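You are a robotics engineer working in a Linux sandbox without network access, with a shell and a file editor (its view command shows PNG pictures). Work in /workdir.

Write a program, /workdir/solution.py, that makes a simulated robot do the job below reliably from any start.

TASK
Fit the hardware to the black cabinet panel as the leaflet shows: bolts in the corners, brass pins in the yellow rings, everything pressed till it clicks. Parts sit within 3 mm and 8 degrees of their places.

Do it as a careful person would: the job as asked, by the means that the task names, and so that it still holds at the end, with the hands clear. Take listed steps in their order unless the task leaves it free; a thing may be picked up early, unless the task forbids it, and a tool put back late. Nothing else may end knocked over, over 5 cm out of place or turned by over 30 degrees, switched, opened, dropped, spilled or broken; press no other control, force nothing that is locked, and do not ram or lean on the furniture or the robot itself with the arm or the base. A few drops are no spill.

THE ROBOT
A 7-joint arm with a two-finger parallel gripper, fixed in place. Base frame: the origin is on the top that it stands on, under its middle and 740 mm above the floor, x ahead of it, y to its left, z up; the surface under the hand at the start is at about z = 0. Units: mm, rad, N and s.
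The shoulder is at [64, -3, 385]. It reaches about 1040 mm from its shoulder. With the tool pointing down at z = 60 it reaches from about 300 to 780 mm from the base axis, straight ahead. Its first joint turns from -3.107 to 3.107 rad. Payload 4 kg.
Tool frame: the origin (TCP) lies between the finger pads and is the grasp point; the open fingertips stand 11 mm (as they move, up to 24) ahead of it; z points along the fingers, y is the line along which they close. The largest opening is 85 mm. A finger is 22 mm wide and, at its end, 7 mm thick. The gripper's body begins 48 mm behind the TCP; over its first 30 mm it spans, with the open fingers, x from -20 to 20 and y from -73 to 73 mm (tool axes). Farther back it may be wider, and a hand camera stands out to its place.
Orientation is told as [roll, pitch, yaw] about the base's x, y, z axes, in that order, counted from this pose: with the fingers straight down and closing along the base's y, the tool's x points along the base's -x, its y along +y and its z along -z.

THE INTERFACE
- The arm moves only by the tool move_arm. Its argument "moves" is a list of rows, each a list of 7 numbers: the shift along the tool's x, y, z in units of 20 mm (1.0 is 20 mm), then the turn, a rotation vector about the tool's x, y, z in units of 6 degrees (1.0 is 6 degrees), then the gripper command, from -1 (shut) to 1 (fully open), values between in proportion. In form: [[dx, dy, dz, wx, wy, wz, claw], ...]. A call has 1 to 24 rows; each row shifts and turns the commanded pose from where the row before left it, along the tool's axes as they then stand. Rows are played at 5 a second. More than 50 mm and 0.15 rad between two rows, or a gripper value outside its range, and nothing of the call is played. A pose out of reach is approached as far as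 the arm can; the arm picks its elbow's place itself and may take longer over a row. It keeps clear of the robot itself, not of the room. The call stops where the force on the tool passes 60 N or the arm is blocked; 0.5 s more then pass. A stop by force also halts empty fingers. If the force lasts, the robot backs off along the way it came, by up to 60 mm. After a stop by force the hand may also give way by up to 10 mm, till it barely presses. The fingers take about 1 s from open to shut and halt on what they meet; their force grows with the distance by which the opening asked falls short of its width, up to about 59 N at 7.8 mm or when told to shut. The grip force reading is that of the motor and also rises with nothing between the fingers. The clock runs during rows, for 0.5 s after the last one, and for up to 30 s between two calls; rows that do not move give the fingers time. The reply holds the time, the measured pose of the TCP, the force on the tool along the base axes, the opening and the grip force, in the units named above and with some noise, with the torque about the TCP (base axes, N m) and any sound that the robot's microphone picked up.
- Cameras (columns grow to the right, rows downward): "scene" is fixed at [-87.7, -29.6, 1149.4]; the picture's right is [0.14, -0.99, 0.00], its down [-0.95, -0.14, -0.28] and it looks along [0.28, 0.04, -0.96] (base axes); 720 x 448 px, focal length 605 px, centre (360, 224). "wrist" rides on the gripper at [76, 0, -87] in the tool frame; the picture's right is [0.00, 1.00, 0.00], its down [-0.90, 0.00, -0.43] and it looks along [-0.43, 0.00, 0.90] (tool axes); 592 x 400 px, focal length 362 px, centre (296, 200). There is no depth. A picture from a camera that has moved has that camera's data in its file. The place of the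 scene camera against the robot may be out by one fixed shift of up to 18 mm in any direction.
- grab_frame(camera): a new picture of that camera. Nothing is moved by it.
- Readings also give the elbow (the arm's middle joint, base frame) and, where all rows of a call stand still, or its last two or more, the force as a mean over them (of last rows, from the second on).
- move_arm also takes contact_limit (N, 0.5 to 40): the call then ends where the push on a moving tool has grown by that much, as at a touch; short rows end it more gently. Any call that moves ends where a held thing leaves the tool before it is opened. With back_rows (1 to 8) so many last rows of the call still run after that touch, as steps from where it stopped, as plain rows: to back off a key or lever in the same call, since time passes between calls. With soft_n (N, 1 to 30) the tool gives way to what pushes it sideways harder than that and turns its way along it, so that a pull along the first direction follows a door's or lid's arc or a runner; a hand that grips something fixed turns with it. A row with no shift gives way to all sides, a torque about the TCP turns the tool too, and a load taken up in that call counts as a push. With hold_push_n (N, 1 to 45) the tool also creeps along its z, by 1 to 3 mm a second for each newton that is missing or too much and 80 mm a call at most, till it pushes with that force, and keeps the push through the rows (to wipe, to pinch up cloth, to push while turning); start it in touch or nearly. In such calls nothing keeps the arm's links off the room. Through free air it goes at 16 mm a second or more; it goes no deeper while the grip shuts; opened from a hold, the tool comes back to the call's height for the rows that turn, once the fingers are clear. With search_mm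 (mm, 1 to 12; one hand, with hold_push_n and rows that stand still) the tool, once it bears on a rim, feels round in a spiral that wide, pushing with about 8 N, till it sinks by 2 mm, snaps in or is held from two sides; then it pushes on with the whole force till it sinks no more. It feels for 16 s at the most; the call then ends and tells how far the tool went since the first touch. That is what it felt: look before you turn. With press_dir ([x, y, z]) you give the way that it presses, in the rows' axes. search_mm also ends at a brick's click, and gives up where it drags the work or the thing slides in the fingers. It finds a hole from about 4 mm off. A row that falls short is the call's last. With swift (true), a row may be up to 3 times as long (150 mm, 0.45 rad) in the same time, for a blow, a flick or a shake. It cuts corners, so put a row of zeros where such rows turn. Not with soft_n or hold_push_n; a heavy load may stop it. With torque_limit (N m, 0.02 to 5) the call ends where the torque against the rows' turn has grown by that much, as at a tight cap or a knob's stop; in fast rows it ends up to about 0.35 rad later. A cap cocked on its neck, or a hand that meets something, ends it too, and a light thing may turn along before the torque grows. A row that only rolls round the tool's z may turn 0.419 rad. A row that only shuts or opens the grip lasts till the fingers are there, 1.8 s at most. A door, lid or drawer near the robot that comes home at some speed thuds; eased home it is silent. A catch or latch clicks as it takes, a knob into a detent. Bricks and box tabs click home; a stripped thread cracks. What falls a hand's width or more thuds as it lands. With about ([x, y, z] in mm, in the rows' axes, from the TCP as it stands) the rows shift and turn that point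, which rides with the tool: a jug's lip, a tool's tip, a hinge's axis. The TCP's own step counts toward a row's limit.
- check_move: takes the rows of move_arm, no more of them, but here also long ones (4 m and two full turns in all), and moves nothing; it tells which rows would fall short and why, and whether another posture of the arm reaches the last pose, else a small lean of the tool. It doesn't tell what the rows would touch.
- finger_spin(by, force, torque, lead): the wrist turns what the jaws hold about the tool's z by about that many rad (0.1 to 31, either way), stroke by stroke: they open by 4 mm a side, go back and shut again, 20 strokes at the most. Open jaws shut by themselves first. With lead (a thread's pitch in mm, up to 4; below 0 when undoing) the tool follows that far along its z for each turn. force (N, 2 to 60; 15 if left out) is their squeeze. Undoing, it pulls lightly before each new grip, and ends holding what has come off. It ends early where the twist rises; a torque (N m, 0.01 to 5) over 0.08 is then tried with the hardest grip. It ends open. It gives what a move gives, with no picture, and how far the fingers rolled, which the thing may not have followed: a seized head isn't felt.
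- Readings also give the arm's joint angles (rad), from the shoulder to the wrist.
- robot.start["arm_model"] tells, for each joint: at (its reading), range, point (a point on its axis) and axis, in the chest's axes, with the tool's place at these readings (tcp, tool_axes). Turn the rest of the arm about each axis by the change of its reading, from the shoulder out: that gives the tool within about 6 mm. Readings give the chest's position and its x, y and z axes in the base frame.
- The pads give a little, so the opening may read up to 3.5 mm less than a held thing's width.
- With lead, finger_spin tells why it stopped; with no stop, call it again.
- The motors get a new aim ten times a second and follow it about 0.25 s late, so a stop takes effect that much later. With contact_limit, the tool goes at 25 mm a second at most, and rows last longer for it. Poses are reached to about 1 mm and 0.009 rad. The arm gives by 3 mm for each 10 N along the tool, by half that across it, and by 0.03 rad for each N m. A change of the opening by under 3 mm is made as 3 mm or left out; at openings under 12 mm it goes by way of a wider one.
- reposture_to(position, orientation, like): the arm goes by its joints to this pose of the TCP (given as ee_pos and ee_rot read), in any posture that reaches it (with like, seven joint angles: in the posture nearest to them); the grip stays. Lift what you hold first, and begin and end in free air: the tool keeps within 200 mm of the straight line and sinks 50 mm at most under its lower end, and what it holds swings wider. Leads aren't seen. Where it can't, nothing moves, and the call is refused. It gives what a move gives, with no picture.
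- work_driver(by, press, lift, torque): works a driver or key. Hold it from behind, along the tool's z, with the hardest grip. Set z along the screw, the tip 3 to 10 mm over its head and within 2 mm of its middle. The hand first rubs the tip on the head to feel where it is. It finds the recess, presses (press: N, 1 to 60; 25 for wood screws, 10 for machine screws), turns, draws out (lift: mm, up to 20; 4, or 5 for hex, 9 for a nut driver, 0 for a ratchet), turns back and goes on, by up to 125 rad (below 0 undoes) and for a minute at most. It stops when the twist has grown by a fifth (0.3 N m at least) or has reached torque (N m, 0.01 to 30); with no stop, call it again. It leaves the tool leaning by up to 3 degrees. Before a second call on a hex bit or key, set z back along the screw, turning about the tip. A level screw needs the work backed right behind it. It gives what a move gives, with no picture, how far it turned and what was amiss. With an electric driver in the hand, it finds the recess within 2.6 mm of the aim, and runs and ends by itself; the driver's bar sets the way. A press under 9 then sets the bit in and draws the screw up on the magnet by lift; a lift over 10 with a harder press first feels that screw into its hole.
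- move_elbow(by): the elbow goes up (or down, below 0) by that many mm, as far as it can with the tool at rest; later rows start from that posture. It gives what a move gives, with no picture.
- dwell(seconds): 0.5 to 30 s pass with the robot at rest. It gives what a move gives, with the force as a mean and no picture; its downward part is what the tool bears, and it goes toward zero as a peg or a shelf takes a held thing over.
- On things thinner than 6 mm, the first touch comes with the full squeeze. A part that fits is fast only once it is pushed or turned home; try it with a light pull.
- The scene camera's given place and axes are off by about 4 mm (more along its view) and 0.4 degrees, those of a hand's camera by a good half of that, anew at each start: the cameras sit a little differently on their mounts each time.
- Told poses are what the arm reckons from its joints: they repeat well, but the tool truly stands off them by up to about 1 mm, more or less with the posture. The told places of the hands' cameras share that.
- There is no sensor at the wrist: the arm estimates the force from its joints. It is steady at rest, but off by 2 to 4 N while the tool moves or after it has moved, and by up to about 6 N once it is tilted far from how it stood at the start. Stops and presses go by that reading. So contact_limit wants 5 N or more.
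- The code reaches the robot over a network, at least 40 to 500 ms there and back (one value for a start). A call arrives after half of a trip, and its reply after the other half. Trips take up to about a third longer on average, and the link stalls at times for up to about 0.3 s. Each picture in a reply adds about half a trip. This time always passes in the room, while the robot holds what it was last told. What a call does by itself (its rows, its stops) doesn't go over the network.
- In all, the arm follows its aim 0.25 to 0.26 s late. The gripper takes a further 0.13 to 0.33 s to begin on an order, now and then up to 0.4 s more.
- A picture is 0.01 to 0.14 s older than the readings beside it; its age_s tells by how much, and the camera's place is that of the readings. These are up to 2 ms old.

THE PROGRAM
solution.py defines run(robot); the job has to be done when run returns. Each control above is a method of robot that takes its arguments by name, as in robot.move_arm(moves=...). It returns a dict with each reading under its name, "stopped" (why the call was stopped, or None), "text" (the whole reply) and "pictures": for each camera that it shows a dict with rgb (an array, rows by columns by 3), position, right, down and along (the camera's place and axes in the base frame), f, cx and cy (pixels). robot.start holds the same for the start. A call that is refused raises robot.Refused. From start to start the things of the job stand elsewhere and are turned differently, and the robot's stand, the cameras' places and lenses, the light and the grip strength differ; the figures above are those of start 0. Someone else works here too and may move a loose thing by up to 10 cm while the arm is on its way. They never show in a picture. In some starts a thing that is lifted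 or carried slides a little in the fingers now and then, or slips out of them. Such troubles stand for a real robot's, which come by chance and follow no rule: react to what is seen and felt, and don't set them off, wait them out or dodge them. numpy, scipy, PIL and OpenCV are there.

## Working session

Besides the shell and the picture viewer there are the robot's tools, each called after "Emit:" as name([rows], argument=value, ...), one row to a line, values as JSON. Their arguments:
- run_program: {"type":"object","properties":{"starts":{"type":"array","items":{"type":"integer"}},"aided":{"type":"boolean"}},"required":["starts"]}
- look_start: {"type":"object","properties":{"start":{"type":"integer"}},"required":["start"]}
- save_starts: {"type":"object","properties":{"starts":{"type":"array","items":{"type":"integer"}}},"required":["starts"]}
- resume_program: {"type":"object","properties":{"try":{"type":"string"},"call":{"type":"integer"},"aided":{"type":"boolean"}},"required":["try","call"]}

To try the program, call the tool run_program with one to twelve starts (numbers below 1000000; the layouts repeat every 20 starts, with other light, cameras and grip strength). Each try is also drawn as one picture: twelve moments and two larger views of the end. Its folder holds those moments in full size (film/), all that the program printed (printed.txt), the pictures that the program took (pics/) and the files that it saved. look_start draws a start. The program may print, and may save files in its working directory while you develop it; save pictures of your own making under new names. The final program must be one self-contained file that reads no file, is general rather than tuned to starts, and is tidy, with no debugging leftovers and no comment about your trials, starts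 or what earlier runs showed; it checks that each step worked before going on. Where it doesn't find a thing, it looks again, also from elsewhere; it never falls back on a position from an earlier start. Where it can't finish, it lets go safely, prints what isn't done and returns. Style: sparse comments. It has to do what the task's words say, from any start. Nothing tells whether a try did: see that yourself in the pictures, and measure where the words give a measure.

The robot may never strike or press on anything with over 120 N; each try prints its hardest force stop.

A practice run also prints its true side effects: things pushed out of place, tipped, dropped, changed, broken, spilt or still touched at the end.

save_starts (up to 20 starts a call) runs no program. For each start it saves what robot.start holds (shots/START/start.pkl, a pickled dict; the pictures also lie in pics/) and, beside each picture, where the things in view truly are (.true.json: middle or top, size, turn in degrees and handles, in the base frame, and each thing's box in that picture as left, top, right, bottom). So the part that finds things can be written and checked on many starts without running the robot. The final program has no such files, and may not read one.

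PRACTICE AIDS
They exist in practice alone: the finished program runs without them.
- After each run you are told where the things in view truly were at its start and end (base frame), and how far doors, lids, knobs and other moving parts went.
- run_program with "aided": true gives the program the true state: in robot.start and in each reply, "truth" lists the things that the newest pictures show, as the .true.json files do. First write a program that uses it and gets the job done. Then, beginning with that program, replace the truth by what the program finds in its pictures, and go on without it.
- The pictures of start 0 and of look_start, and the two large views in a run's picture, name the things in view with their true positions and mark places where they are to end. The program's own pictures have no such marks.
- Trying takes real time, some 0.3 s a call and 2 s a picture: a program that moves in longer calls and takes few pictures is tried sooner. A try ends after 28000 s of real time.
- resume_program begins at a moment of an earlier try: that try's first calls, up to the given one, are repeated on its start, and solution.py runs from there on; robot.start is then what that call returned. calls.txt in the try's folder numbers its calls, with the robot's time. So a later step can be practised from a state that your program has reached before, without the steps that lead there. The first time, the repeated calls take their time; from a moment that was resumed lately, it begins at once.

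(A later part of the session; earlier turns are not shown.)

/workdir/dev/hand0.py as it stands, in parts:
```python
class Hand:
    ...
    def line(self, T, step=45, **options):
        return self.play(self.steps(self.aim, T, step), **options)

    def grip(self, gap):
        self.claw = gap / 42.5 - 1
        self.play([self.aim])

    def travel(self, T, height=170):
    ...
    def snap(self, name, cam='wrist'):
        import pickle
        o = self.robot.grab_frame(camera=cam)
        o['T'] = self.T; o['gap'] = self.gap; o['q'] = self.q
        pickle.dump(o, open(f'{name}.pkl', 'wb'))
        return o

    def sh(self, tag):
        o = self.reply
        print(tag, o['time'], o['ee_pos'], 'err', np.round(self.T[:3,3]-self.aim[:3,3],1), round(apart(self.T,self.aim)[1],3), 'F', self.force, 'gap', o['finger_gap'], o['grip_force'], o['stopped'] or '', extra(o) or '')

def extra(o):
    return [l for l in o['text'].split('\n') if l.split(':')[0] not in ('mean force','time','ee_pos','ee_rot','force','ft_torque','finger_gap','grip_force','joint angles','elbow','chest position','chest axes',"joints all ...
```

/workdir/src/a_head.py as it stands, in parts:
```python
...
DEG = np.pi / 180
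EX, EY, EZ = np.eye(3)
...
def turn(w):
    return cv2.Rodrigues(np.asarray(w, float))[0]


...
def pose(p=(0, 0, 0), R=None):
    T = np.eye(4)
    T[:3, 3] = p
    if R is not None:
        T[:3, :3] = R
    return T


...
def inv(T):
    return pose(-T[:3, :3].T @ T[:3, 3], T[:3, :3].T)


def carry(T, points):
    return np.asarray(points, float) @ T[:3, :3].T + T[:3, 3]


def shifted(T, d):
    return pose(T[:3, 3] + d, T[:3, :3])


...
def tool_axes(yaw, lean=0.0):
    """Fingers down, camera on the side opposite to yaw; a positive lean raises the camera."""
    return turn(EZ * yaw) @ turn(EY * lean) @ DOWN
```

Emit:
run_program(starts=[0], aided=true)

```text
start 0: the program ran to its end; ended at 196 s after 149 calls; force stops 0; side effects: none; picture: runs/007_start0/film.png
truly, at the start (base frame, mm): wooden dowel middle [307.0, 508.0, 19.0], turned 25.0 degrees; wooden dowel middle [356.0, 405.0, 19.0], turned -33.0 degrees; wooden dowel middle [185.0, 375.0, 30.0], turned -90.0 degrees; wooden dowel middle [338.0, 363.0, 19.0], turned -30.0 degrees; connecting bolt middle [245.0, 465.0, 39.0], turned -90.0 degrees; connecting bolt middle [245.0, 420.0, 39.0], turned -90.0 degrees; connecting bolt middle [245.0, 375.0, 39.0], turned -90.0 degrees; connecting bolt middle [245.0, 330.0, 39.0], turned -90.0 degrees; brass shelf pin middle [348.0, 473.0, 20.0], turned -19.0 degrees; brass shelf pin middle [397.0, 406.0, 20.0], turned 53.0 degrees; back panel clip middle [310.0, 385.0, 31.0], turned -90.0 degrees; back panel clip middle [345.0, 314.0, 22.0], turned -105.0 degrees; cross plate middle [185.0, -210.0, 27.0], turned -90.0 degrees; cross plate middle [169.0, -269.0, 25.0], turned -174.0 degrees; door hinge middle [272.0, -240.0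, 26.0], turned 32.0 degrees; door hinge middle [290.0, -407.0, 11.0], turned 63.0 degrees
truly, at the end (base frame, mm): wooden dowel middle [307.0, 508.0, 19.0], turned 25.0 degrees; wooden dowel middle [291.0, 260.0, 41.0], turned -32.0 degrees; wooden dowel middle [185.0, 375.0, 30.0], turned -90.0 degrees; wooden dowel middle [338.0, 363.0, 19.0], turned -30.0 degrees; connecting bolt middle [245.0, 465.0, 39.0], turned -90.0 degrees; connecting bolt middle [245.0, 420.0, 39.0], turned -90.0 degrees; connecting bolt middle [245.0, 375.0, 39.0], turned -90.0 degrees; connecting bolt middle [245.0, 330.0, 39.0], turned -90.0 degrees; brass shelf pin middle [348.0, 473.0, 20.0], turned -19.0 degrees; brass shelf pin middle [397.0, 406.0, 20.0], turned 53.0 degrees; back panel clip middle [310.0, 385.0, 31.0], turned -90.0 degrees; back panel clip middle [345.0, 314.0, 22.0], turned -105.0 degrees; cross plate middle [185.0, -210.0, 27.0], turned -90.0 degrees; cross plate middle [169.0, -269.0, 25.0], turned -174.0 degrees; door hinge middle [272.0, -240.0, 26.0], turned 32.0 degrees; door hinge middle [290.0, -407.0, 11.0], turned 63.0 degrees
0, 363.0, 19.0], -30.0, 90)]
in 169.5 [308.4, 253.9, 72.0] err [0.7 1.1 0.7] 0.003 F [-0.7 -0.1  0.4] gap 7.7 59.0  
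in 170.4 [308.5, 253.6, 70.3] err [0.8 0.8 0.5] 0.004 F [-0.9 -0.8  2. ] gap 7.7 58.2  
in 171.3 [308.6, 253.3, 69.6] err [0.9 0.5 1.3] 0.004 F [-0.6 -1.4  2. ] gap 7.7 59.0  
in 172.1 [308.7, 253.3, 68.9] err [1.  0.5 2.1] 0.007 F [-0.7 -3.2  5.2] gap 7.7 59.1  
in 173.0 [308.7, 253.0, 68.1] err [1.  0.2 2.8] 0.007 F [-0.5 -2.1  7.7] gap 7.7 58.6  
in 173.8 [309.1, 253.4, 67.6] err [1.4 0.6 3.8] 0.008 F [-0.8 -2.3 10.8] gap 7.7 58.3  
in 174.7 [308.7, 253.2, 66.8] err [1.  0.4 4.5] 0.01 F [-0.8 -2.1 12.7] gap 7.7 58.5  
in 175.5 [308.8, 253.2, 65.2] err [1.1 0.4 4.4] 0.01 F [-0.7 -2.5 12.5] gap 7.7 58.8  
in 176.4 [308.8, 253.2, 65.2] err [1.1 0.4 5.9] 0.01 F [-0.8 -2.6 14.3] gap 7.7 58.8  
in 177.2 [308.9, 253.3, 64.7] err [1.2 0.5 6.9] 0.015 F [-1.2 -3.  18.3] gap 7.7 58.7  
in 178.1 [309.3, 253.6, 64.4] err [1.6 0.8 8.1] 0.016 F [-1.5 -3.1 20.6] gap 7.7 59.2  
[([307.0, 508.0, 19.0], 25.0, 90), ([290.0, 259.0, 41.0], -32.0, 179), ([185.0, 375.0, 30.0], -90.0, 0), ([338.0, 363.0, 19.0], -30.0, 90)]
[([307.0, 508.0, 19.0], 25.0, 90), ([291.0, 259.0, 41.0], -32.0, 177), ([185.0, 375.0, 30.0], -90.0, 0), ([338.0, 363.0, 19.0], -30.0, 90)]
press 185.7 [291.0, 259.5, 88.4] err [1.  0.5 0.4] 0.005 F [0.3 1.3 0.7] gap 0.0 42.1  
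press 186.5 [291.1, 259.7, 86.3] err [1.1 0.7 0.3] 0.005 F [0.8 1.  0.9] gap 0.0 42.1  
press 187.4 [291.4, 259.8, 84.3] err [1.4 0.8 0.3] 0.005 F [0.  0.9 0.2] gap 0.0 42.4  
press 188.2 [291.2, 259.8, 82.2] err [1.2 0.8 0.2] 0.005 F [0.8 1.4 0.6] gap 0.0 41.9  
press 189.1 [291.2, 259.8, 80.1] err [1.2 0.8 0.1] 0.005 F [ 0.2  1.6 -0.6] gap 0.0 42.1  
press 190.0 [291.2, 259.8, 80.0] err [1.2 0.8 2. ] 0.005 F [-0.2  0.9  4. ] gap 0.0 48.6  
press 190.8 [291.2, 259.8, 79.9] err [1.2 0.8 3.9] 0.005 F [-0.4  0.6  6.8] gap 0.0 48.4  
press 191.7 [291.2, 259.9, 79.8] err [1.2 0.9 5.8] 0.005 F [-1.1 -0.1 12.1] gap 0.0 49.1  
press 192.5 [291.2, 259.9, 79.7] err [1.2 0.9 7.7] 0.005 F [-1.6 -0.9 16.8] gap 0.0 48.8  
press 193.4 [291.3, 260.0, 79.6] err [1.3 1.  9.6] 0.004 F [-2.2 -1.3 21.7] gap 0.0 49.2  
press 194.2 [291.3, 260.1, 79.6] err [ 1.3  1.1 11.6] 0.004 F [-1.1 -2.2 26.5] gap 0.0 48.0  
press 195.1 [291.4, 260.2, 79.5] err [ 1.4  1.2 13.5] 0.004 F [-1.5 -3.  31.6] gap 0.0 49.0  
[([307.0, 508.0, 19.0], 25.0, 90), ([291.0, 260.0, 41.0], -32.0, 177), ([185.0, 375.0, 30.0], -90.0, 0), ([338.0, 363.0, 19.0], -30.0, 90)]
```

```bash
cd /workdir; head -34 runs/007_start0/printed.txt | cut -c1-200;  python3 dev/pk.py runs/007_start0 4 0.75 0 'd[0-9]' 'd1?'
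```

```text
touch gap 0.0 tip 23.9 [-0.7  0.1  5. ]
touch gap 8.0 tip 24.3 [-1.  -0.2  6.4]
touch gap 17.9 tip 24.3 [-0.5 -0.9  7.5]
touch gap 28.0 tip 23.6 [ 0.7 -0.7 10. ]
touch gap 41.9 tip 22.0 [1.1 0.4 8.1]
touch gap 60.5 tip 18.7 [ 0.  -0.3  9.8]
-30 [1.009 0.913 0.494 2.14  0.07  0.475 0.876]
touch gap 8.0 tip 26.4 [-0.6 -3.2  8.7]
30 [-0.707  0.969 -0.576  2.32  -0.25   0.12   2.136]
touch gap 8.0 tip 26.6 [ 2.9  0.3 10.8]
45 [-0.023  1.107  0.609  2.244 -1.363  1.278 -2.847]
touch gap 7.7 tip 24.9 [1.7 0.1 9.7]
60 [-0.199  1.26   0.52   2.093 -1.257  1.463 -2.805]
touch gap 8.0 tip 21.4 [ 1.8 -1.1 11.2]
down 123.7 [355.8, 406.3, 39.9] err [-0.2  1.3 -0.1] 0.006 F [-0.4 -1.6  1.1] gap 22.1 0.0  
shut 125.4 [356.0, 406.3, 40.2] err [0.  1.3 0.2] 0.005 F [-0.28 -1.59  1.16] gap 8.0 58.3  
put 130.4 [340.6, 71.1, 58.2] err [0.6 1.1 0.2] 0.006 F [-0.3 -1.1  0.2] gap 8.0 58.6  
[([307.0, 508.0, 19.0], 25.0, 90), ([341.0, 71.0, 37.0], 0.0, 90), ([185.0, 375.0, 30.0], -90.0, 0), ([338.0, 363.0, 19.0], -30.0, 90)]
[[-3.06161700e-17  1.00000000e+00 -5.30287619e-17]
 [ 5.00000000e-01  6.12323400e-17  8.66025404e-01]
 [ 8.66025404e-01  0.00000000e+00 -5.00000000e-01]]
low 153.7 [340.7, 47.3, 55.8] err [0.7 0.6 0.3] 0.005 F [2.3 0.7 1.7] gap 20.3 0.1  
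shut 155.5 [340.7, 47.3, 55.9] err [0.7 0.6 0.4] 0.007 F [2.36 0.71 1.71] gap 7.7 58.5  
[([307.0, 508.0, 19.0], 25.0, 90), ([341.0, 71.0, 37.0], 1.0, 90), ([185.0, 375.0, 30.0], -90.0, 0), ([338.0, 363.0, 19.0], -30.0, 90)]
[ 2.61549641 -0.44194645 42.09458233] [0.50276402 0.00457612 0.86441159]
[([307.0, 508.0, 19.0], 25.0, 90), ([341.0, 72.0, 67.0], 1.0, 90), ([185.0, 375.0, 30.0], -90.0, 0), ([338.0, 363.0, 19.0], -30.0, 90)]
[ 0.00162987 -0.00534119 -0.99998441]
[([307.0, 508.0, 19.0], 25.0, 90), ([289.0, 260.0, 63.0], -32.0, 179), ([185.0, 375.0, 30.0], -90.0, 0), ([338.0, 363.0, 19.0], -30.0, 90)]
in 169.5 [308.4, 253.9, 72.0] err [0.7 1.1 0.7] 0.003 F [-0.7 -0.1  0.4] gap 7.7 59.0  
in 170.4 [308.5, 253.6, 70.3] err [0.8 0.8 0.5] 0.004 F [-0.9 -0.8  2. ] gap 7.7 58.2  
in 171.3 [308.6, 253.3, 69.6] err [0.9 0.5 1.3] 0.004 F [-0.6 -1.4  2. ] gap 7.7 59.0  
in 172.1 [308.7, 253.3, 68.9] err [1.  0.5 2.1] 0.007 F [-0.7 -3.2  5.2] gap 7.7 59.1  
in 173.0 [308.7, 253.0, 68.1] err [1.  0.2 2.8] 0.007 F [-0.5 -2.1  7.7] gap 7.7 58.6  
in 173.8 [309.1, 253.4, 67.6] err [1.4 0.6 3.8] 0.008 F [-0.8 -2.3 10.8] gap 7.7 58.3  
```

View /tmp/a.png

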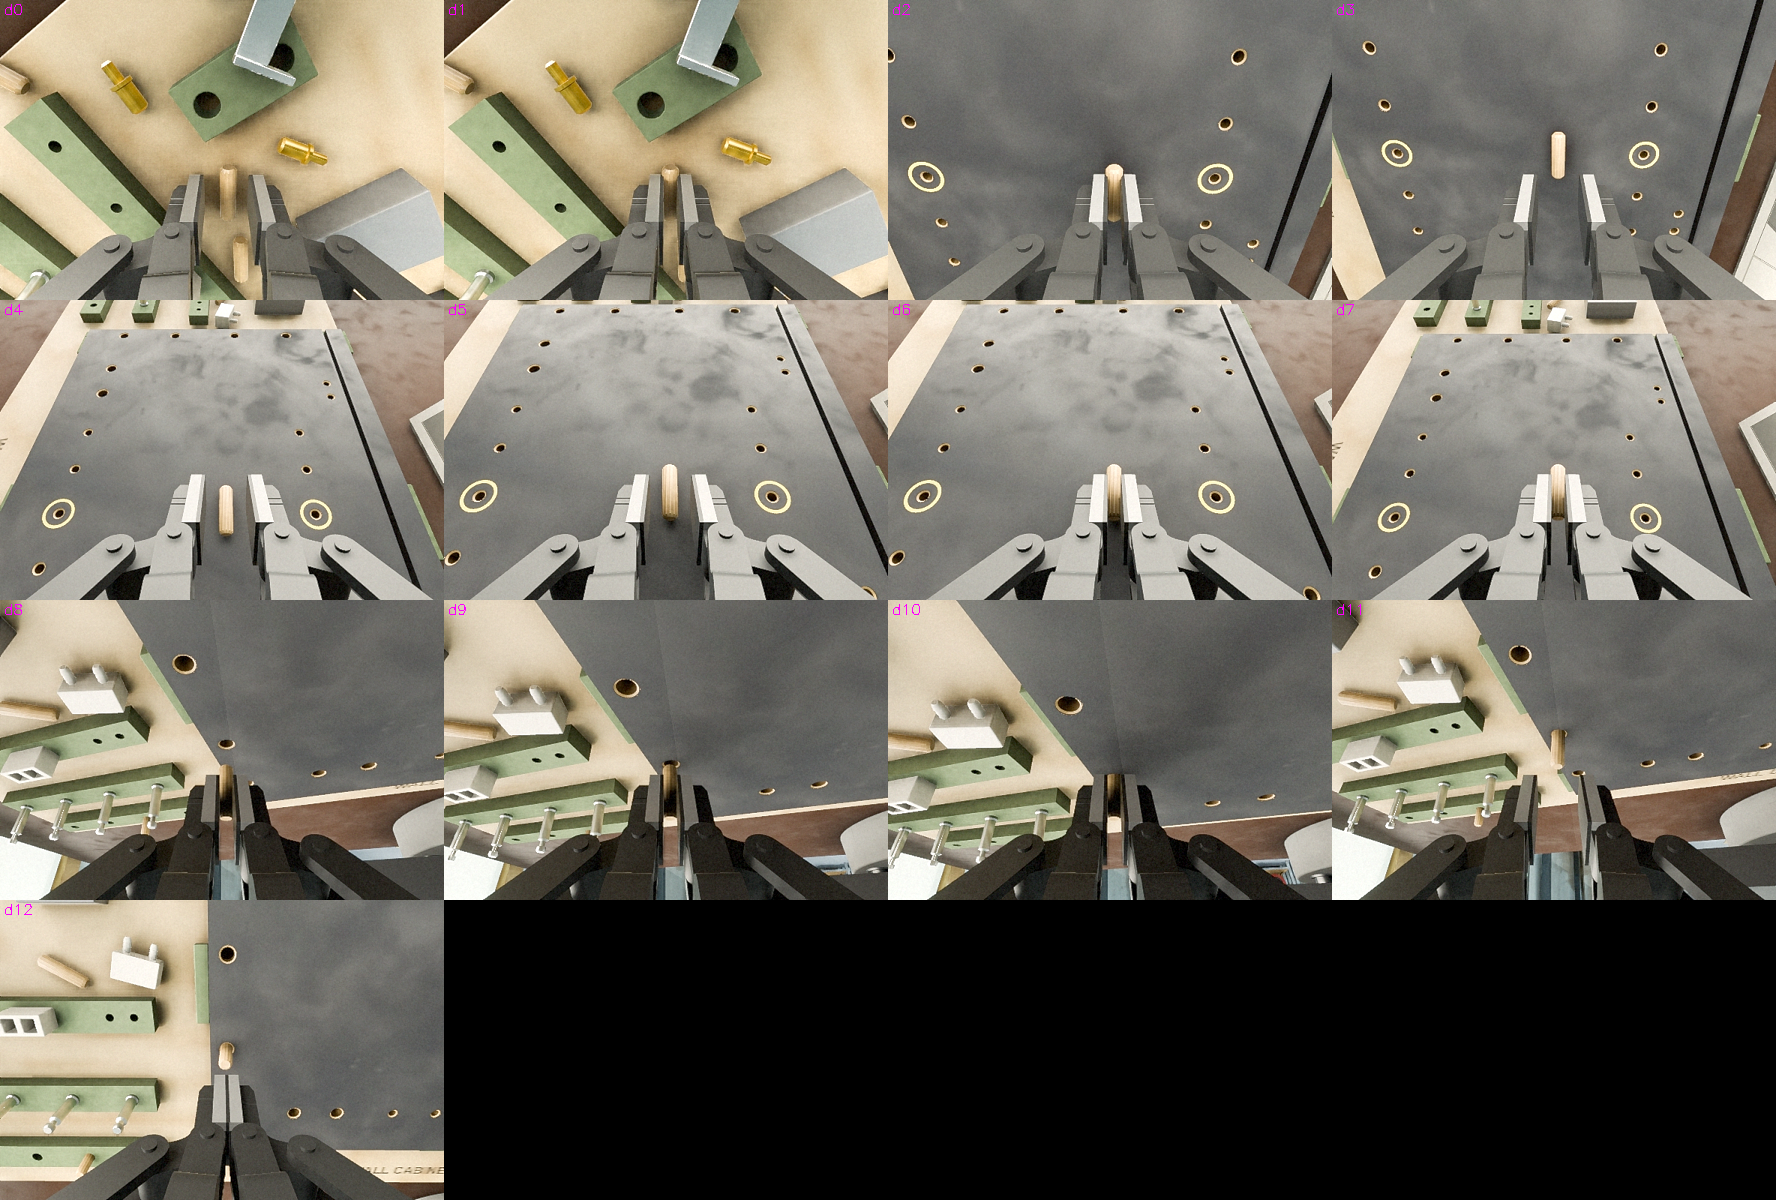

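```bash
cd /workdir; tail -3 runs/007_start0/calls.txt; cat src/a_head.py src/b_kin.py dev/hand0.py > solution.py; cat >> solution.py <<'E'
def run(robot):
    h=Hand(robot); h.claw=-1
    def tr(name,n='x'): print([ (t['centre'],t['yaw'],t['tilt']) for t in h.snap(n)['truth'] if name in t['name']])
    R=tool_axes(np.pi)
    h.line(pose((290,259,80),R),step=15)
    h.line(pose((290,259,70),R),step=2)
    for i in range(14):
        h.line(shifted(h.aim,-EZ*1.5)); h.sh('press')
        if h.force[2]>52: break
    h.line(shifted(h.aim,EZ*60)); tr('dowel','d12')
E
```

```text
147 195.1 s move_arm
148 196.0 s move_arm
149 196.1 s grab_frame
```

Emit:
resume_program(try="runs/007_start0", call=148, aided=true)

```text
start 0: the program ran to its end; ended at 208 s after 13 calls; force stops 0; side effects: none; picture: runs/008_start0/film.png
truly, at the start (base frame, mm): wooden dowel middle [307.0, 508.0, 19.0], turned 25.0 degrees; wooden dowel middle [356.0, 405.0, 19.0], turned -33.0 degrees; wooden dowel middle [185.0, 375.0, 30.0], turned -90.0 degrees; wooden dowel middle [338.0, 363.0, 19.0], turned -30.0 degrees; connecting bolt middle [245.0, 465.0, 39.0], turned -90.0 degrees; connecting bolt middle [245.0, 420.0, 39.0], turned -90.0 degrees; connecting bolt middle [245.0, 375.0, 39.0], turned -90.0 degrees; connecting bolt middle [245.0, 330.0, 39.0], turned -90.0 degrees; brass shelf pin middle [348.0, 473.0, 20.0], turned -19.0 degrees; brass shelf pin middle [397.0, 406.0, 20.0], turned 53.0 degrees; back panel clip middle [310.0, 385.0, 31.0], turned -90.0 degrees; back panel clip middle [345.0, 314.0, 22.0], turned -105.0 degrees; cross plate middle [185.0, -210.0, 27.0], turned -90.0 degrees; cross plate middle [169.0, -269.0, 25.0], turned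 -174.0 degrees; door hinge middle [272.0, -240.0, 26.0], turned 32.0 degrees; door hinge middle [290.0, -407.0, 11.0], turned 63.0 degrees
truly, at the end (base frame, mm): wooden dowel middle [307.0, 508.0, 19.0], turned 25.0 degrees; wooden dowel middle [291.0, 260.0, 41.0], turned -32.0 degrees; wooden dowel middle [185.0, 375.0, 30.0], turned -90.0 degrees; wooden dowel middle [338.0, 363.0, 19.0], turned -30.0 degrees; connecting bolt middle [245.0, 465.0, 39.0], turned -90.0 degrees; connecting bolt middle [245.0, 420.0, 39.0], turned -90.0 degrees; connecting bolt middle [245.0, 375.0, 39.0], turned -90.0 degrees; connecting bolt middle [245.0, 330.0, 39.0], turned -90.0 degrees; brass shelf pin middle [348.0, 473.0, 20.0], turned -19.0 degrees; back panel clip middle [310.0, 385.0, 31.0], turned -90.0 degrees; back panel clip middle [345.0, 314.0, 22.0], turned -105.0 degrees; cross plate middle [185.0, -210.0, 27.0], turned -90.0 degrees; cross plate middle [169.0, -269.0, 25.0], turned -174.0 degrees; door hinge middle [272.0, -240.0, 26.0], turned 32.0 degrees; door hinge middle [290.0, -407.0, 11.0], turned 63.0 degrees; hinge cover middle [423.0, -210.0, 32.0], turned -90.0 degrees
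press 199.6 [290.5, 259.8, 79.3] err [ 0.5  0.8 10.8] 0.006 F [-1.8 -3.7 24.7] gap 0.0 48.6  
press 200.4 [290.6, 259.8, 79.3] err [ 0.6  0.8 12.3] 0.007 F [-2.8 -3.  29.5] gap 0.0 49.1  
press 201.3 [290.7, 259.9, 79.2] err [ 0.7  0.9 13.7] 0.007 F [-3.  -3.4 32. ] gap 0.0 48.7  
press 202.1 [290.8, 260.0, 79.1] err [ 0.8  1.  15.1] 0.009 F [-3.4 -4.  37. ] gap 0.0 48.7  
press 203.0 [290.9, 260.1, 79.1] err [ 0.9  1.1 16.6] 0.009 F [-3.8 -4.5 39.7] gap 0.0 48.6  
press 203.8 [290.9, 260.3, 79.2] err [ 0.9  1.3 18.2] 0.005 F [-2.5 -5.1 43.4] gap 0.0 48.6  
press 204.7 [291.0, 260.3, 79.1] err [ 1.   1.3 19.6] 0.005 F [-3.1 -5.2 46.4] gap 0.0 48.5  
press 205.5 [291.0, 260.5, 79.0] err [ 1.   1.5 21. ] 0.005 F [-3.3 -5.8 48.8] gap 0.0 48.5  
press 206.4 [291.1, 260.5, 79.0] err [ 1.1  1.5 22.5] 0.005 F [-3.9 -6.6 54. ] gap 0.0 48.9  
[([307.0, 508.0, 19.0], 25.0, 90), ([291.0, 260.0, 41.0], -32.0, 177), ([185.0, 375.0, 30.0], -90.0, 0), ([338.0, 363.0, 19.0], -30.0, 90)]
```

```bash
cd /workdir; cat src/a_head.py src/b_kin.py dev/hand0.py > solution.py; cat >> solution.py <<'E'
def run(robot):
    h=Hand(robot); h.claw=-1
    def tr(name,n='x'): print([ (t['centre'],t['yaw'],t['tilt'],t['foot_top_z']) for t in h.snap(n)['truth'] if name in t['name']][1])
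    R=tool_axes(np.pi)
    h.grip(20)
    h.line(pose((290,259,70),R),step=15); h.sh('at')
    h.grip(0); h.sh('shut'); tr('dowel')
    for i in range(20):
        h.line(shifted(h.aim,-EZ*1.)); h.sh('press')
        if h.force[2]>30: break
    tr('dowel'); h.line(shifted(h.aim,EZ*(h.T[2,3]-h.aim[2,3])))
    h.grip(20)
    h.line(shifted(h.aim,EZ*60)); tr('dowel','d12')
E
```

```text
(no output)
```

Emit:
resume_program(try="runs/007_start0", call=148, aided=true)

```text
start 0: the program ran to its end; ended at 216 s after 23 calls; force stops 0; side effects: none; picture: runs/009_start0/film.png
truly, at the start (base frame, mm): wooden dowel middle [307.0, 508.0, 19.0], turned 25.0 degrees; wooden dowel middle [356.0, 405.0, 19.0], turned -33.0 degrees; wooden dowel middle [185.0, 375.0, 30.0], turned -90.0 degrees; wooden dowel middle [338.0, 363.0, 19.0], turned -30.0 degrees; connecting bolt middle [245.0, 465.0, 39.0], turned -90.0 degrees; connecting bolt middle [245.0, 420.0, 39.0], turned -90.0 degrees; connecting bolt middle [245.0, 375.0, 39.0], turned -90.0 degrees; connecting bolt middle [245.0, 330.0, 39.0], turned -90.0 degrees; brass shelf pin middle [348.0, 473.0, 20.0], turned -19.0 degrees; brass shelf pin middle [397.0, 406.0, 20.0], turned 53.0 degrees; back panel clip middle [310.0, 385.0, 31.0], turned -90.0 degrees; back panel clip middle [345.0, 314.0, 22.0], turned -105.0 degrees; cross plate middle [185.0, -210.0, 27.0], turned -90.0 degrees; cross plate middle [169.0, -269.0, 25.0], turned -174.0 degrees; door hinge middle [272.0, -240.0, 26.0], turned 32.0 degrees; door hinge middle [290.0, -407.0, 11.0], turned 63.0 degrees
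truly, at the end (base frame, mm): wooden dowel middle [307.0, 508.0, 19.0], turned 25.0 degrees; wooden dowel middle [291.0, 259.0, 41.0], turned -32.0 degrees; wooden dowel middle [185.0, 375.0, 30.0], turned -90.0 degrees; wooden dowel middle [338.0, 363.0, 19.0], turned -30.0 degrees; connecting bolt middle [245.0, 465.0, 39.0], turned -90.0 degrees; connecting bolt middle [245.0, 420.0, 39.0], turned -90.0 degrees; connecting bolt middle [245.0, 375.0, 39.0], turned -90.0 degrees; connecting bolt middle [245.0, 330.0, 39.0], turned -90.0 degrees; brass shelf pin middle [348.0, 473.0, 20.0], turned -19.0 degrees; back panel clip middle [310.0, 385.0, 31.0], turned -90.0 degrees; back panel clip middle [345.0, 314.0, 22.0], turned -105.0 degrees; cross plate middle [185.0, -210.0, 27.0], turned -90.0 degrees; cross plate middle [169.0, -269.0, 25.0], turned -174.0 degrees; door hinge middle [272.0, -240.0, 26.0], turned 32.0 degrees; door hinge middle [290.0, -407.0, 11.0], turned 63.0 degrees; hinge cover middle [423.0, -210.0, 32.0], turned -90.0 degrees
at 198.5 [289.9, 259.8, 70.2] err [-0.1  0.8  0.2] 0.004 F [0.9 0.2 0.2] gap 20.0 0.2  
shut 200.0 [290.0, 259.2, 70.4] err [0.  0.2 0.4] 0.004 F [ 1.15 -0.6   0.37] gap 8.0 58.5  
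([291.0, 259.0, 41.0], -32.0, 178, [26.0, 57.0])
press 201.1 [290.0, 259.2, 70.4] err [0.  0.2 1.4] 0.004 F [ 0.7 -1.3  3. ] gap 8.0 58.6  
press 201.9 [290.0, 259.2, 70.4] err [0.  0.2 2.4] 0.004 F [ 0.6 -1.4  5.6] gap 8.0 58.2  
press 202.8 [290.0, 259.2, 70.4] err [0.  0.2 3.4] 0.004 F [ 0.4 -1.9  8.2] gap 8.0 58.6  
press 203.7 [290.0, 259.2, 70.4] err [0.  0.2 4.4] 0.004 F [ 0.  -2.  10.6] gap 8.0 58.4  
press 204.5 [290.0, 259.2, 70.4] err [0.  0.2 5.4] 0.004 F [ 0.  -2.4 13.3] gap 8.0 59.2  
press 205.4 [290.0, 259.3, 70.4] err [0.  0.3 6.4] 0.004 F [-0.4 -2.7 15.7] gap 8.0 58.4  
press 206.2 [290.1, 259.4, 70.3] err [0.1 0.4 7.3] 0.004 F [-0.8 -2.8 18. ] gap 8.0 58.4  
press 207.1 [290.1, 259.5, 70.1] err [0.1 0.5 8.1] 0.004 F [-0.9 -3.2 20.1] gap 8.0 58.8  
press 207.9 [290.1, 259.5, 70.1] err [0.1 0.5 9.1] 0.004 F [-1.1 -3.1 20. ] gap 8.0 58.1  
press 208.8 [290.1, 259.6, 69.9] err [0.1 0.6 9.9] 0.004 F [-1.2 -3.4 22.6] gap 8.0 58.7  
press 209.6 [290.0, 259.4, 69.5] err [ 0.   0.4 10.5] 0.005 F [-1.6 -3.8 25. ] gap 8.0 58.7  
press 210.5 [290.1, 259.6, 69.3] err [ 0.1  0.6 11.3] 0.005 F [-1.9 -4.  27.6] gap 8.0 58.9  
press 211.3 [290.1, 259.5, 69.2] err [ 0.1  0.5 12.2] 0.004 F [-2.3 -3.2 29.8] gap 8.0 58.7  
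press 212.2 [290.2, 259.5, 69.0] err [ 0.2  0.5 13. ] 0.004 F [-2.6 -3.4 32.2] gap 8.0 58.8  
([291.0, 259.0, 40.0], -32.0, 177, [25.0, 56.0])
([291.0, 259.0, 41.0], -32.0, 178, [26.0, 56.0])
```

```bash
cd /workdir; cat src/a_head.py src/b_kin.py dev/hand0.py > solution.py; cat >> solution.py <<'E'
def run(robot):
    h=Hand(robot); h.claw=-1
    def tr(name,n='x'): print([ (t['centre'],t['yaw'],t['tilt'],t['foot_top_z']) for t in h.snap(n)['truth'] if name in t['name']][1])
    R=tool_axes(-np.pi/2)
    h.grip(20)
    h.line(pose((290,259,110),R),step=15)
    h.line(pose((290,259,70),R),step=15); h.sh('at')
    h.grip(0); h.sh('shut'); tr('dowel')
    for i in range(20):
        h.line(shifted(h.aim,-EZ*1.5)); h.sh('press')
        if h.force[2]>30: break
    tr('dowel'); h.line(shifted(h.aim,EZ*(h.T[2,3]-h.aim[2,3])))
    h.line(shifted(h.aim,EZ*3)); h.sh('pull')
    h.line(shifted(h.aim,EZ*3)); h.sh('pull')
    h.line(shifted(h.aim,EZ*3)); h.sh('pull')
    h.grip(20)
    h.line(shifted(h.aim,EZ*30)); tr('dowel','d12')
E
```

```text
(no output)
```

Emit:
resume_program(try="runs/007_start0", call=148, aided=true)

```text
start 0: the program ran to its end; ended at 217 s after 22 calls; force stops 0; side effects: none; picture: runs/010_start0/film.png
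truly, at the start (base frame, mm): wooden dowel middle [307.0, 508.0, 19.0], turned 25.0 degrees; wooden dowel middle [356.0, 405.0, 19.0], turned -33.0 degrees; wooden dowel middle [185.0, 375.0, 30.0], turned -90.0 degrees; wooden dowel middle [338.0, 363.0, 19.0], turned -30.0 degrees; connecting bolt middle [245.0, 465.0, 39.0], turned -90.0 degrees; connecting bolt middle [245.0, 420.0, 39.0], turned -90.0 degrees; connecting bolt middle [245.0, 375.0, 39.0], turned -90.0 degrees; connecting bolt middle [245.0, 330.0, 39.0], turned -90.0 degrees; brass shelf pin middle [348.0, 473.0, 20.0], turned -19.0 degrees; brass shelf pin middle [397.0, 406.0, 20.0], turned 53.0 degrees; back panel clip middle [310.0, 385.0, 31.0], turned -90.0 degrees; back panel clip middle [345.0, 314.0, 22.0], turned -105.0 degrees; cross plate middle [185.0, -210.0, 27.0], turned -90.0 degrees; cross plate middle [169.0, -269.0, 25.0], turned -174.0 degrees; door hinge middle [272.0, -240.0, 26.0], turned 32.0 degrees; door hinge middle [290.0, -407.0, 11.0], turned 63.0 degrees
truly, at the end (base frame, mm): wooden dowel middle [307.0, 508.0, 19.0], turned 25.0 degrees; wooden dowel middle [290.0, 299.0, 19.0], turned 0.0 degrees; wooden dowel middle [185.0, 375.0, 30.0], turned -90.0 degrees; wooden dowel middle [338.0, 363.0, 19.0], turned -30.0 degrees; connecting bolt middle [245.0, 465.0, 39.0], turned -90.0 degrees; connecting bolt middle [245.0, 420.0, 39.0], turned -90.0 degrees; connecting bolt middle [245.0, 375.0, 39.0], turned -90.0 degrees; connecting bolt middle [245.0, 330.0, 39.0], turned -90.0 degrees; brass shelf pin middle [348.0, 473.0, 20.0], turned -19.0 degrees; back panel clip middle [310.0, 385.0, 31.0], turned -90.0 degrees; back panel clip middle [345.0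, 314.0, 22.0], turned -105.0 degrees; cross plate middle [185.0, -210.0, 27.0], turned -90.0 degrees; cross plate middle [169.0, -269.0, 25.0], turned -174.0 degrees; door hinge middle [272.0, -240.0, 26.0], turned 32.0 degrees; door hinge middle [290.0, -407.0, 11.0], turned 63.0 degrees; hinge cover middle [423.0, -210.0, 32.0], turned -90.0 degrees
at 201.6 [289.8, 259.6, 69.7] err [-0.2  0.6 -0.3] 0.004 F [ 0.7 -0.2 -0.1] gap 20.0 0.0  
shut 203.2 [289.7, 258.5, 69.8] err [-0.3 -0.5 -0.2] 0.006 F [ 0.94  0.13 -0.18] gap 8.0 58.5  
([290.0, 260.0, 41.0], -32.0, 178, [26.0, 57.0])
press 204.3 [289.7, 258.6, 69.8] err [-0.3 -0.4  1.3] 0.007 F [ 1.3 -1.6  2.8] gap 8.0 58.8  
press 205.2 [289.7, 258.6, 69.8] err [-0.3 -0.4  2.8] 0.007 F [ 0.3 -0.9  7.7] gap 8.0 58.6  
press 206.0 [289.7, 258.6, 69.8] err [-0.3 -0.4  4.3] 0.006 F [-0.1 -1.  10.4] gap 8.0 58.7  
press 206.9 [289.8, 258.6, 69.8] err [-0.2 -0.4  5.8] 0.006 F [-0.4 -1.8 15.3] gap 8.0 58.7  
press 207.7 [289.9, 258.6, 69.7] err [-0.1 -0.4  7.2] 0.006 F [-0.8 -2.3 17.7] gap 8.0 58.4  
press 208.6 [290.0, 258.6, 69.5] err [ 0.  -0.4  8.5] 0.006 F [-1.  -2.6 20.1] gap 8.0 58.3  
press 209.5 [290.4, 258.7, 69.3] err [ 0.4 -0.3  9.8] 0.008 F [-1.5 -3.2 25.2] gap 8.0 58.9  
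press 210.3 [290.5, 258.7, 69.1] err [ 0.5 -0.3 11.1] 0.008 F [-1.9 -3.4 27.8] gap 8.0 58.6  
press 211.2 [290.6, 258.8, 69.0] err [ 0.6 -0.2 12.5] 0.008 F [-2.3 -3.7 30.4] gap 8.0 58.9  
([290.0, 260.0, 41.0], -32.0, 177, [25.0, 56.0])
pull 213.2 [290.6, 258.8, 70.5] err [ 0.6 -0.2 -1.5] 0.005 F [ 0.9  0.4 -4.8] gap 8.0 59.1  
pull 214.0 [290.7, 259.0, 75.5] err [0.7 0.  0.5] 0.006 F [ 0.8 -0.7  0.4] gap 8.0 59.0  
pull 214.9 [290.3, 259.2, 77.9] err [ 0.3  0.2 -0.1] 0.005 F [ 0.7 -0.3 -0.3] gap 8.0 58.2  
([290.0, 299.0, 19.0], 0.0, 90, [13.0, 25.0])
```

```bash
cd /workdir; cat src/a_head.py src/b_kin.py dev/hand0.py > solution.py; cat >> solution.py <<'E'
def run(robot):
    h=Hand(robot)
    def tr(name,n='x'): print([ (t['centre'],t['yaw'],t['tilt']) for t in h.snap(n)['truth'] if name in t['name']])
    def push(n=16,lim=30):
        out=[]
        for i in range(n):
            h.line(shifted(h.aim,-EZ*1.5)); out.append(f"{h.T[2,3]:.1f}:{h.force[2]:.0f}"+str(extra(h.reply) or ''))
            if h.force[2]>lim: break
        print(' '.join(out)); h.line(shifted(h.aim,EZ*(h.T[2,3]-h.aim[2,3])))
    h.grip(22)
    R=tool_axes(-np.pi/2)
    h.travel(pose((185,375,80),R)); h.line(pose((185,375,60),R),step=5); h.grip(0)
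    h.line(pose((185,375,100),R),step=10); h.line(pose((290,259,100),R)); h.line(pose((290,259,80),R),step=5); h.sh('over')
    push(); tr('dowel'); h.grip(22); h.line(shifted(h.aim,EZ*40))
    h.travel(pose((356,405,70),tool_axes((57-180)*DEG)))
    h.line(pose((356,405,15+25),h.aim[:3,:3]),step=10); h.grip(0)
    h.travel(pose((340,70,70),tool_axes(np.pi/2)),height=120)
    h.line(pose((340,70,33+25),h.aim[:3,:3]),step=5); h.grip(20); h.line(shifted(h.aim,EZ*40)); tr('dowel','d3')
    R=tool_axes(-np.pi/2,60*DEG)
    a=np.array([0,1.,0]); corner=np.array([340,70,34.])-a*8
    T=pose(corner-R@np.array([-11,0,24]),R)
    h.travel(shifted(T,EZ*25),height=100)
    h.line(T,step=5); h.grip(0)
    tip=carry(inv(h.T),[340,85,37]); ax=h.T[:3,:3].T@a
    h.line(shifted(h.aim,EZ*30),step=10)
    R=tool_axes(np.pi*0.6,-30*DEG)
    T=pose(np.array([350,259,33])-R@tip,R); print(R@ax)
    h.travel(shifted(T,EZ*15),height=120); tr('dowel','d8')
    h.line(shifted(T,EZ*2),step=5); h.snap('d9')
    push(); tr('dowel','d10')
    h.grip(20); h.line(shifted(h.aim,EZ*30)); tr('dowel','d11')
E
```

```text
(no output)
```

Emit:
run_program(starts=[0], aided=true)

```text
start 0: the program ran to its end; ended at 88 s after 66 calls; force stops 0; side effects: none; picture: runs/011_start0/film.png
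truly, at the start (base frame, mm): wooden dowel middle [307.0, 508.0, 19.0], turned 25.0 degrees; wooden dowel middle [356.0, 405.0, 19.0], turned -33.0 degrees; wooden dowel middle [185.0, 375.0, 30.0], turned -90.0 degrees; wooden dowel middle [338.0, 363.0, 19.0], turned -30.0 degrees; connecting bolt middle [245.0, 465.0, 39.0], turned -90.0 degrees; connecting bolt middle [245.0, 420.0, 39.0], turned -90.0 degrees; connecting bolt middle [245.0, 375.0, 39.0], turned -90.0 degrees; connecting bolt middle [245.0, 330.0, 39.0], turned -90.0 degrees; brass shelf pin middle [348.0, 473.0, 20.0], turned -19.0 degrees; brass shelf pin middle [397.0, 406.0, 20.0], turned 53.0 degrees; back panel clip middle [310.0, 385.0, 31.0], turned -90.0 degrees; back panel clip middle [345.0, 314.0, 22.0], turned -105.0 degrees; cross plate middle [185.0, -210.0, 27.0], turned -90.0 degrees; cross plate middle [169.0, -269.0, 25.0], turned -174.0 degrees; door hinge middle [272.0, -240.0, 26.0], turned 32.0 degrees; door hinge middle [290.0, -407.0, 11.0], turned 63.0 degrees
truly, at the end (base frame, mm): wooden dowel middle [307.0, 508.0, 19.0], turned 25.0 degrees; wooden dowel middle [350.0, 259.0, 41.0], turned -56.0 degrees; wooden dowel middle [290.0, 259.0, 36.0], turned -90.0 degrees; wooden dowel middle [338.0, 363.0, 19.0], turned -30.0 degrees; connecting bolt middle [245.0, 465.0, 39.0], turned -90.0 degrees; connecting bolt middle [245.0, 420.0, 39.0], turned -90.0 degrees; connecting bolt middle [245.0, 375.0, 39.0], turned -90.0 degrees; connecting bolt middle [245.0, 330.0, 39.0], turned -90.0 degrees; brass shelf pin middle [348.0, 473.0, 20.0], turned -19.0 degrees; brass shelf pin middle [397.0, 406.0, 20.0], turned 53.0 degrees; back panel clip middle [310.0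, 385.0, 31.0], turned -90.0 degrees; back panel clip middle [345.0, 314.0, 22.0], turned -105.0 degrees; cross plate middle [185.0, -210.0, 27.0], turned -90.0 degrees; cross plate middle [169.0, -269.0, 25.0], turned -174.0 degrees; door hinge middle [272.0, -240.0, 26.0], turned 32.0 degrees; door hinge middle [290.0, -407.0, 11.0], turned 63.0 degrees
over 13.2 [290.5, 259.0, 79.8] err [ 0.5  0.  -0.2] 0.003 F [ 0.1 -0.4 -1.4] gap 8.0 59.1  
78.9:-1 77.4:-0 75.7:-0 74.9:2 74.2:4 73.2:6 71.5:6 71.4:8 70.6:11 70.4:12 69.7:16 69.5:17 65.6:13['heard: snap'] 65.6:16 65.6:20 65.6:23
[([307.0, 508.0, 19.0], 25.0, 90), ([356.0, 405.0, 19.0], -33.0, 90), ([290.0, 259.0, 36.0], -90.0, 0), ([338.0, 363.0, 19.0], -30.0, 90)]
[([307.0, 508.0, 19.0], 25.0, 90), ([340.0, 69.0, 37.0], 180.0, 90), ([290.0, 259.0, 36.0], -90.0, 0), ([338.0, 363.0, 19.0], -30.0, 90)]
[-3.21644619e-03  8.50111674e-04 -9.99994466e-01]
[([307.0, 508.0, 19.0], 25.0, 90), ([350.0, 260.0, 64.0], -56.0, 1), ([290.0, 259.0, 36.0], -90.0, 0), ([338.0, 363.0, 19.0], -30.0, 90)]
72.1:2 69.5:2 68.9:2 67.3:4 66.8:6 66.0:8 65.6:10 65.0:13 64.5:15 62.9:15 62.6:18 62.3:20 62.1:22 61.6:25 61.4:30 61.2:31
[([307.0, 508.0, 19.0], 25.0, 90), ([350.0, 260.0, 40.0], -56.0, 2), ([290.0, 259.0, 36.0], -90.0, 0), ([338.0, 363.0, 19.0], -30.0, 90)]
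[([307.0, 508.0, 19.0], 25.0, 90), ([350.0, 259.0, 41.0], -56.0, 1), ([290.0, 259.0, 36.0], -90.0, 0), ([338.0, 363.0, 19.0], -30.0, 90)]
```

```bash
cd /workdir; cat src/a_head.py src/b_kin.py dev/hand0.py > solution.py; cat >> solution.py <<'E'
def run(robot):
    h=Hand(robot); h.claw=20/42.5-1
    def tr(name,n='x'): print([ (t['centre'],t['yaw'],t['tilt'],t['foot_top_z']) for t in h.snap(n)['truth'] if name in t['name']][1])
    def push(n=16,lim=30):
        out=[]
        for i in range(n):
            h.line(shifted(h.aim,-EZ*1.5)); out.append(f"{h.T[2,3]:.1f}:{h.force[2]:.0f}"+str(extra(h.reply) or ''))
            if h.force[2]>lim: break
        print(' '.join(out))
    for yaw in (np.pi,-np.pi/2,np.pi):
        R=tool_axes(yaw)
        h.travel(pose((350,259,95),R),height=100)
        h.line(pose((350,259,65),R),step=10); h.sh('at'); h.grip(0); tr('dowel'); h.grip(20); tr('dowel'); h.line(pose((350,259,95),R))
    h.line(pose((350,259,65),R),step=10); h.grip(0)
    push(lim=24); tr('dowel')
    A=h.aim; piv=np.array([350,259,29.])
    for amp in (1,2,3):
      for k in range(4):
        w=np.array([np.cos(k*np.pi/2),np.sin(k*np.pi/2),0])*amp*DEG
        h.line(pose(piv+turn(w)@(A[:3,3]-piv),turn(w)@A[:3,:3])); h.sh(f'wig{amp}')
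      tr('dowel')
E
```

```text
(no output)
```

Emit:
resume_program(try="runs/011_start0", call=65, aided=true)

```text
start 0: the program ran to its end; ended at 135 s after 46 calls; force stops 0; side effects: wallside dowel2 is still touched; picture: runs/012_start0/film.png
truly, at the start (base frame, mm): wooden dowel middle [307.0, 508.0, 19.0], turned 25.0 degrees; wooden dowel middle [356.0, 405.0, 19.0], turned -33.0 degrees; wooden dowel middle [185.0, 375.0, 30.0], turned -90.0 degrees; wooden dowel middle [338.0, 363.0, 19.0], turned -30.0 degrees; connecting bolt middle [245.0, 465.0, 39.0], turned -90.0 degrees; connecting bolt middle [245.0, 420.0, 39.0], turned -90.0 degrees; connecting bolt middle [245.0, 375.0, 39.0], turned -90.0 degrees; connecting bolt middle [245.0, 330.0, 39.0], turned -90.0 degrees; brass shelf pin middle [348.0, 473.0, 20.0], turned -19.0 degrees; brass shelf pin middle [397.0, 406.0, 20.0], turned 53.0 degrees; back panel clip middle [310.0, 385.0, 31.0], turned -90.0 degrees; back panel clip middle [345.0, 314.0, 22.0], turned -105.0 degrees; cross plate middle [185.0, -210.0, 27.0], turned -90.0 degrees; cross plate middle [169.0, -269.0, 25.0], turned -174.0 degrees; door hinge middle [272.0, -240.0, 26.0], turned 32.0 degrees; door hinge middle [290.0, -407.0, 11.0], turned 63.0 degrees
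truly, at the end (base frame, mm): wooden dowel middle [307.0, 508.0, 19.0], turned 25.0 degrees; wooden dowel middle [350.0, 260.0, 40.0], turned -52.0 degrees; wooden dowel middle [290.0, 259.0, 36.0], turned -90.0 degrees; wooden dowel middle [338.0, 363.0, 19.0], turned -30.0 degrees; connecting bolt middle [245.0, 465.0, 39.0], turned -90.0 degrees; connecting bolt middle [245.0, 420.0, 39.0], turned -90.0 degrees; connecting bolt middle [245.0, 375.0, 39.0], turned -90.0 degrees; connecting bolt middle [245.0, 330.0, 39.0], turned -90.0 degrees; brass shelf pin middle [348.0, 473.0, 20.0], turned -19.0 degrees; brass shelf pin middle [397.0, 406.0, 20.0], turned 53.0 degrees; back panel clip middle [310.0, 385.0, 31.0], turned -90.0 degrees; back panel clip middle [345.0, 314.0, 22.0], turned -105.0 degrees; cross plate middle [185.0, -210.0, 27.0], turned -90.0 degrees; cross plate middle [169.0, -269.0, 25.0], turned -174.0 degrees; door hinge middle [272.0, -240.0, 26.0], turned 32.0 degrees; door hinge middle [290.0, -407.0, 11.0], turned 63.0 degrees
at 92.4 [350.2, 259.3, 65.1] err [0.2 0.3 0.1] 0.006 F [-0.7 -0.3  0.5] gap 20.3 0.0  
([350.0, 259.0, 41.0], -56.0, 1, [26.0, 56.0])
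([350.0, 259.0, 41.0], -56.0, 0, [26.0, 56.0])
at 101.6 [349.9, 259.5, 65.0] err [-0.1  0.5  0. ] 0.004 F [ 0.3 -0.5 -0.3] gap 20.3 0.0  
([350.0, 259.0, 41.0], -56.0, 1, [26.0, 56.0])
([350.0, 259.0, 41.0], -56.0, 1, [26.0, 56.0])
at 110.9 [350.0, 259.8, 64.7] err [ 0.   0.8 -0.3] 0.003 F [1.2 0.1 0.5] gap 20.3 0.1  
([350.0, 259.0, 42.0], -56.0, 1, [26.0, 57.0])
([350.0, 259.0, 42.0], -56.0, 1, [26.0, 57.0])
65.2:4 65.2:9 65.2:11 65.1:16 64.8:18 64.5:20 64.0:25
([350.0, 259.0, 41.0], -56.0, 1, [25.0, 56.0])
wig1 124.8 [350.1, 258.8, 64.1] err [0.1 0.2 9.6] 0.006 F [-2.7 -5.4 21.7] gap 8.0 58.7  
wig1 125.6 [350.9, 259.4, 63.7] err [0.5 0.4 9.2] 0.007 F [-1.9 -5.6 23.1] gap 8.0 58.2  
wig1 126.5 [350.2, 259.8, 63.6] err [0.2 0.4 9.1] 0.005 F [-1.3 -4.6 22.3] gap 8.0 58.3  
wig1 127.3 [349.7, 259.4, 63.5] err [0.1 0.4 9. ] 0.002 F [-3.  -5.3 23.1] gap 8.0 58.3  
([350.0, 259.0, 40.0], -55.0, 1, [25.0, 55.0])
wig2 128.4 [350.0, 258.1, 63.4] err [ 0.  -0.   8.9] 0.006 F [-1.8 -6.7 23.2] gap 8.0 58.6  
wig2 129.4 [351.4, 259.2, 63.4] err [0.5 0.2 8.9] 0.007 F [-1.2 -6.2 20.8] gap 8.0 58.6  
wig2 130.2 [350.4, 260.5, 63.3] err [0.4 0.6 8.8] 0.01 F [-3.4 -5.6 21.4] gap 8.0 59.6  
wig2 131.1 [349.1, 259.3, 62.9] err [-0.   0.3  8.4] 0.009 F [-2.  -3.6 19.5] gap 8.0 58.6  
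([350.0, 259.0, 40.0], -55.0, 2, [25.0, 55.0])
wig3 132.2 [350.6, 257.7, 63.0] err [0.6 0.  8.5] 0.005 F [-1.6 -5.7 21.1] gap 8.0 57.9  
wig3 133.0 [352.0, 259.4, 63.0] err [0.7 0.4 8.5] 0.006 F [-1.4 -5.5 19.2] gap 8.0 58.8  
wig3 133.9 [350.5, 260.8, 62.9] err [0.5 0.5 8.4] 0.011 F [ 0.1 -4.9 19.2] gap 8.0 58.5  
wig3 134.7 [349.4, 259.6, 62.6] err [0.7 0.6 8.1] 0.007 F [ 0.1 -4.2 18.3] gap 8.0 58.8  
([350.0, 260.0, 40.0], -52.0, 1, [25.0, 55.0])
```

```bash
cd /workdir; cat src/a_head.py src/b_kin.py dev/hand0.py > solution.py; cat >> solution.py <<'E'
def run(robot):
    h=Hand(robot); h.claw=20/42.5-1
    def tr(name,n='x'): print([ (t['centre'],t['yaw'],t['tilt'],t['foot_top_z']) for t in h.snap(n)['truth'] if name in t['name']][1])
    def push(n=16,lim=30):
        out=[]
        for i in range(n):
            h.line(shifted(h.aim,-EZ*1.5)); out.append(f"{h.T[2,3]:.1f}:{h.force[2]:.0f}"+str(extra(h.reply) or ''))
            if h.force[2]>lim: break
        print(' '.join(out))
    R=tool_axes(np.pi)
    h.travel(pose((350,259,95),R),height=100)
    h.line(pose((350,259,65),R),step=10); h.sh('at'); h.grip(0); tr('dowel')
    push(24,lim=50); tr('dowel'); h.line(shifted(h.aim,EZ*(h.T[2,3]-h.aim[2,3]))); h.grip(20); h.line(pose((350,259,95),R)); tr('dowel')
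    h.grip(0); h.line(pose((350,259,80),R),step=5); push(24,lim=52); tr('dowel'); h.line(pose((350,259,95),R)); tr('dowel')
E
```

```text
(no output)
```

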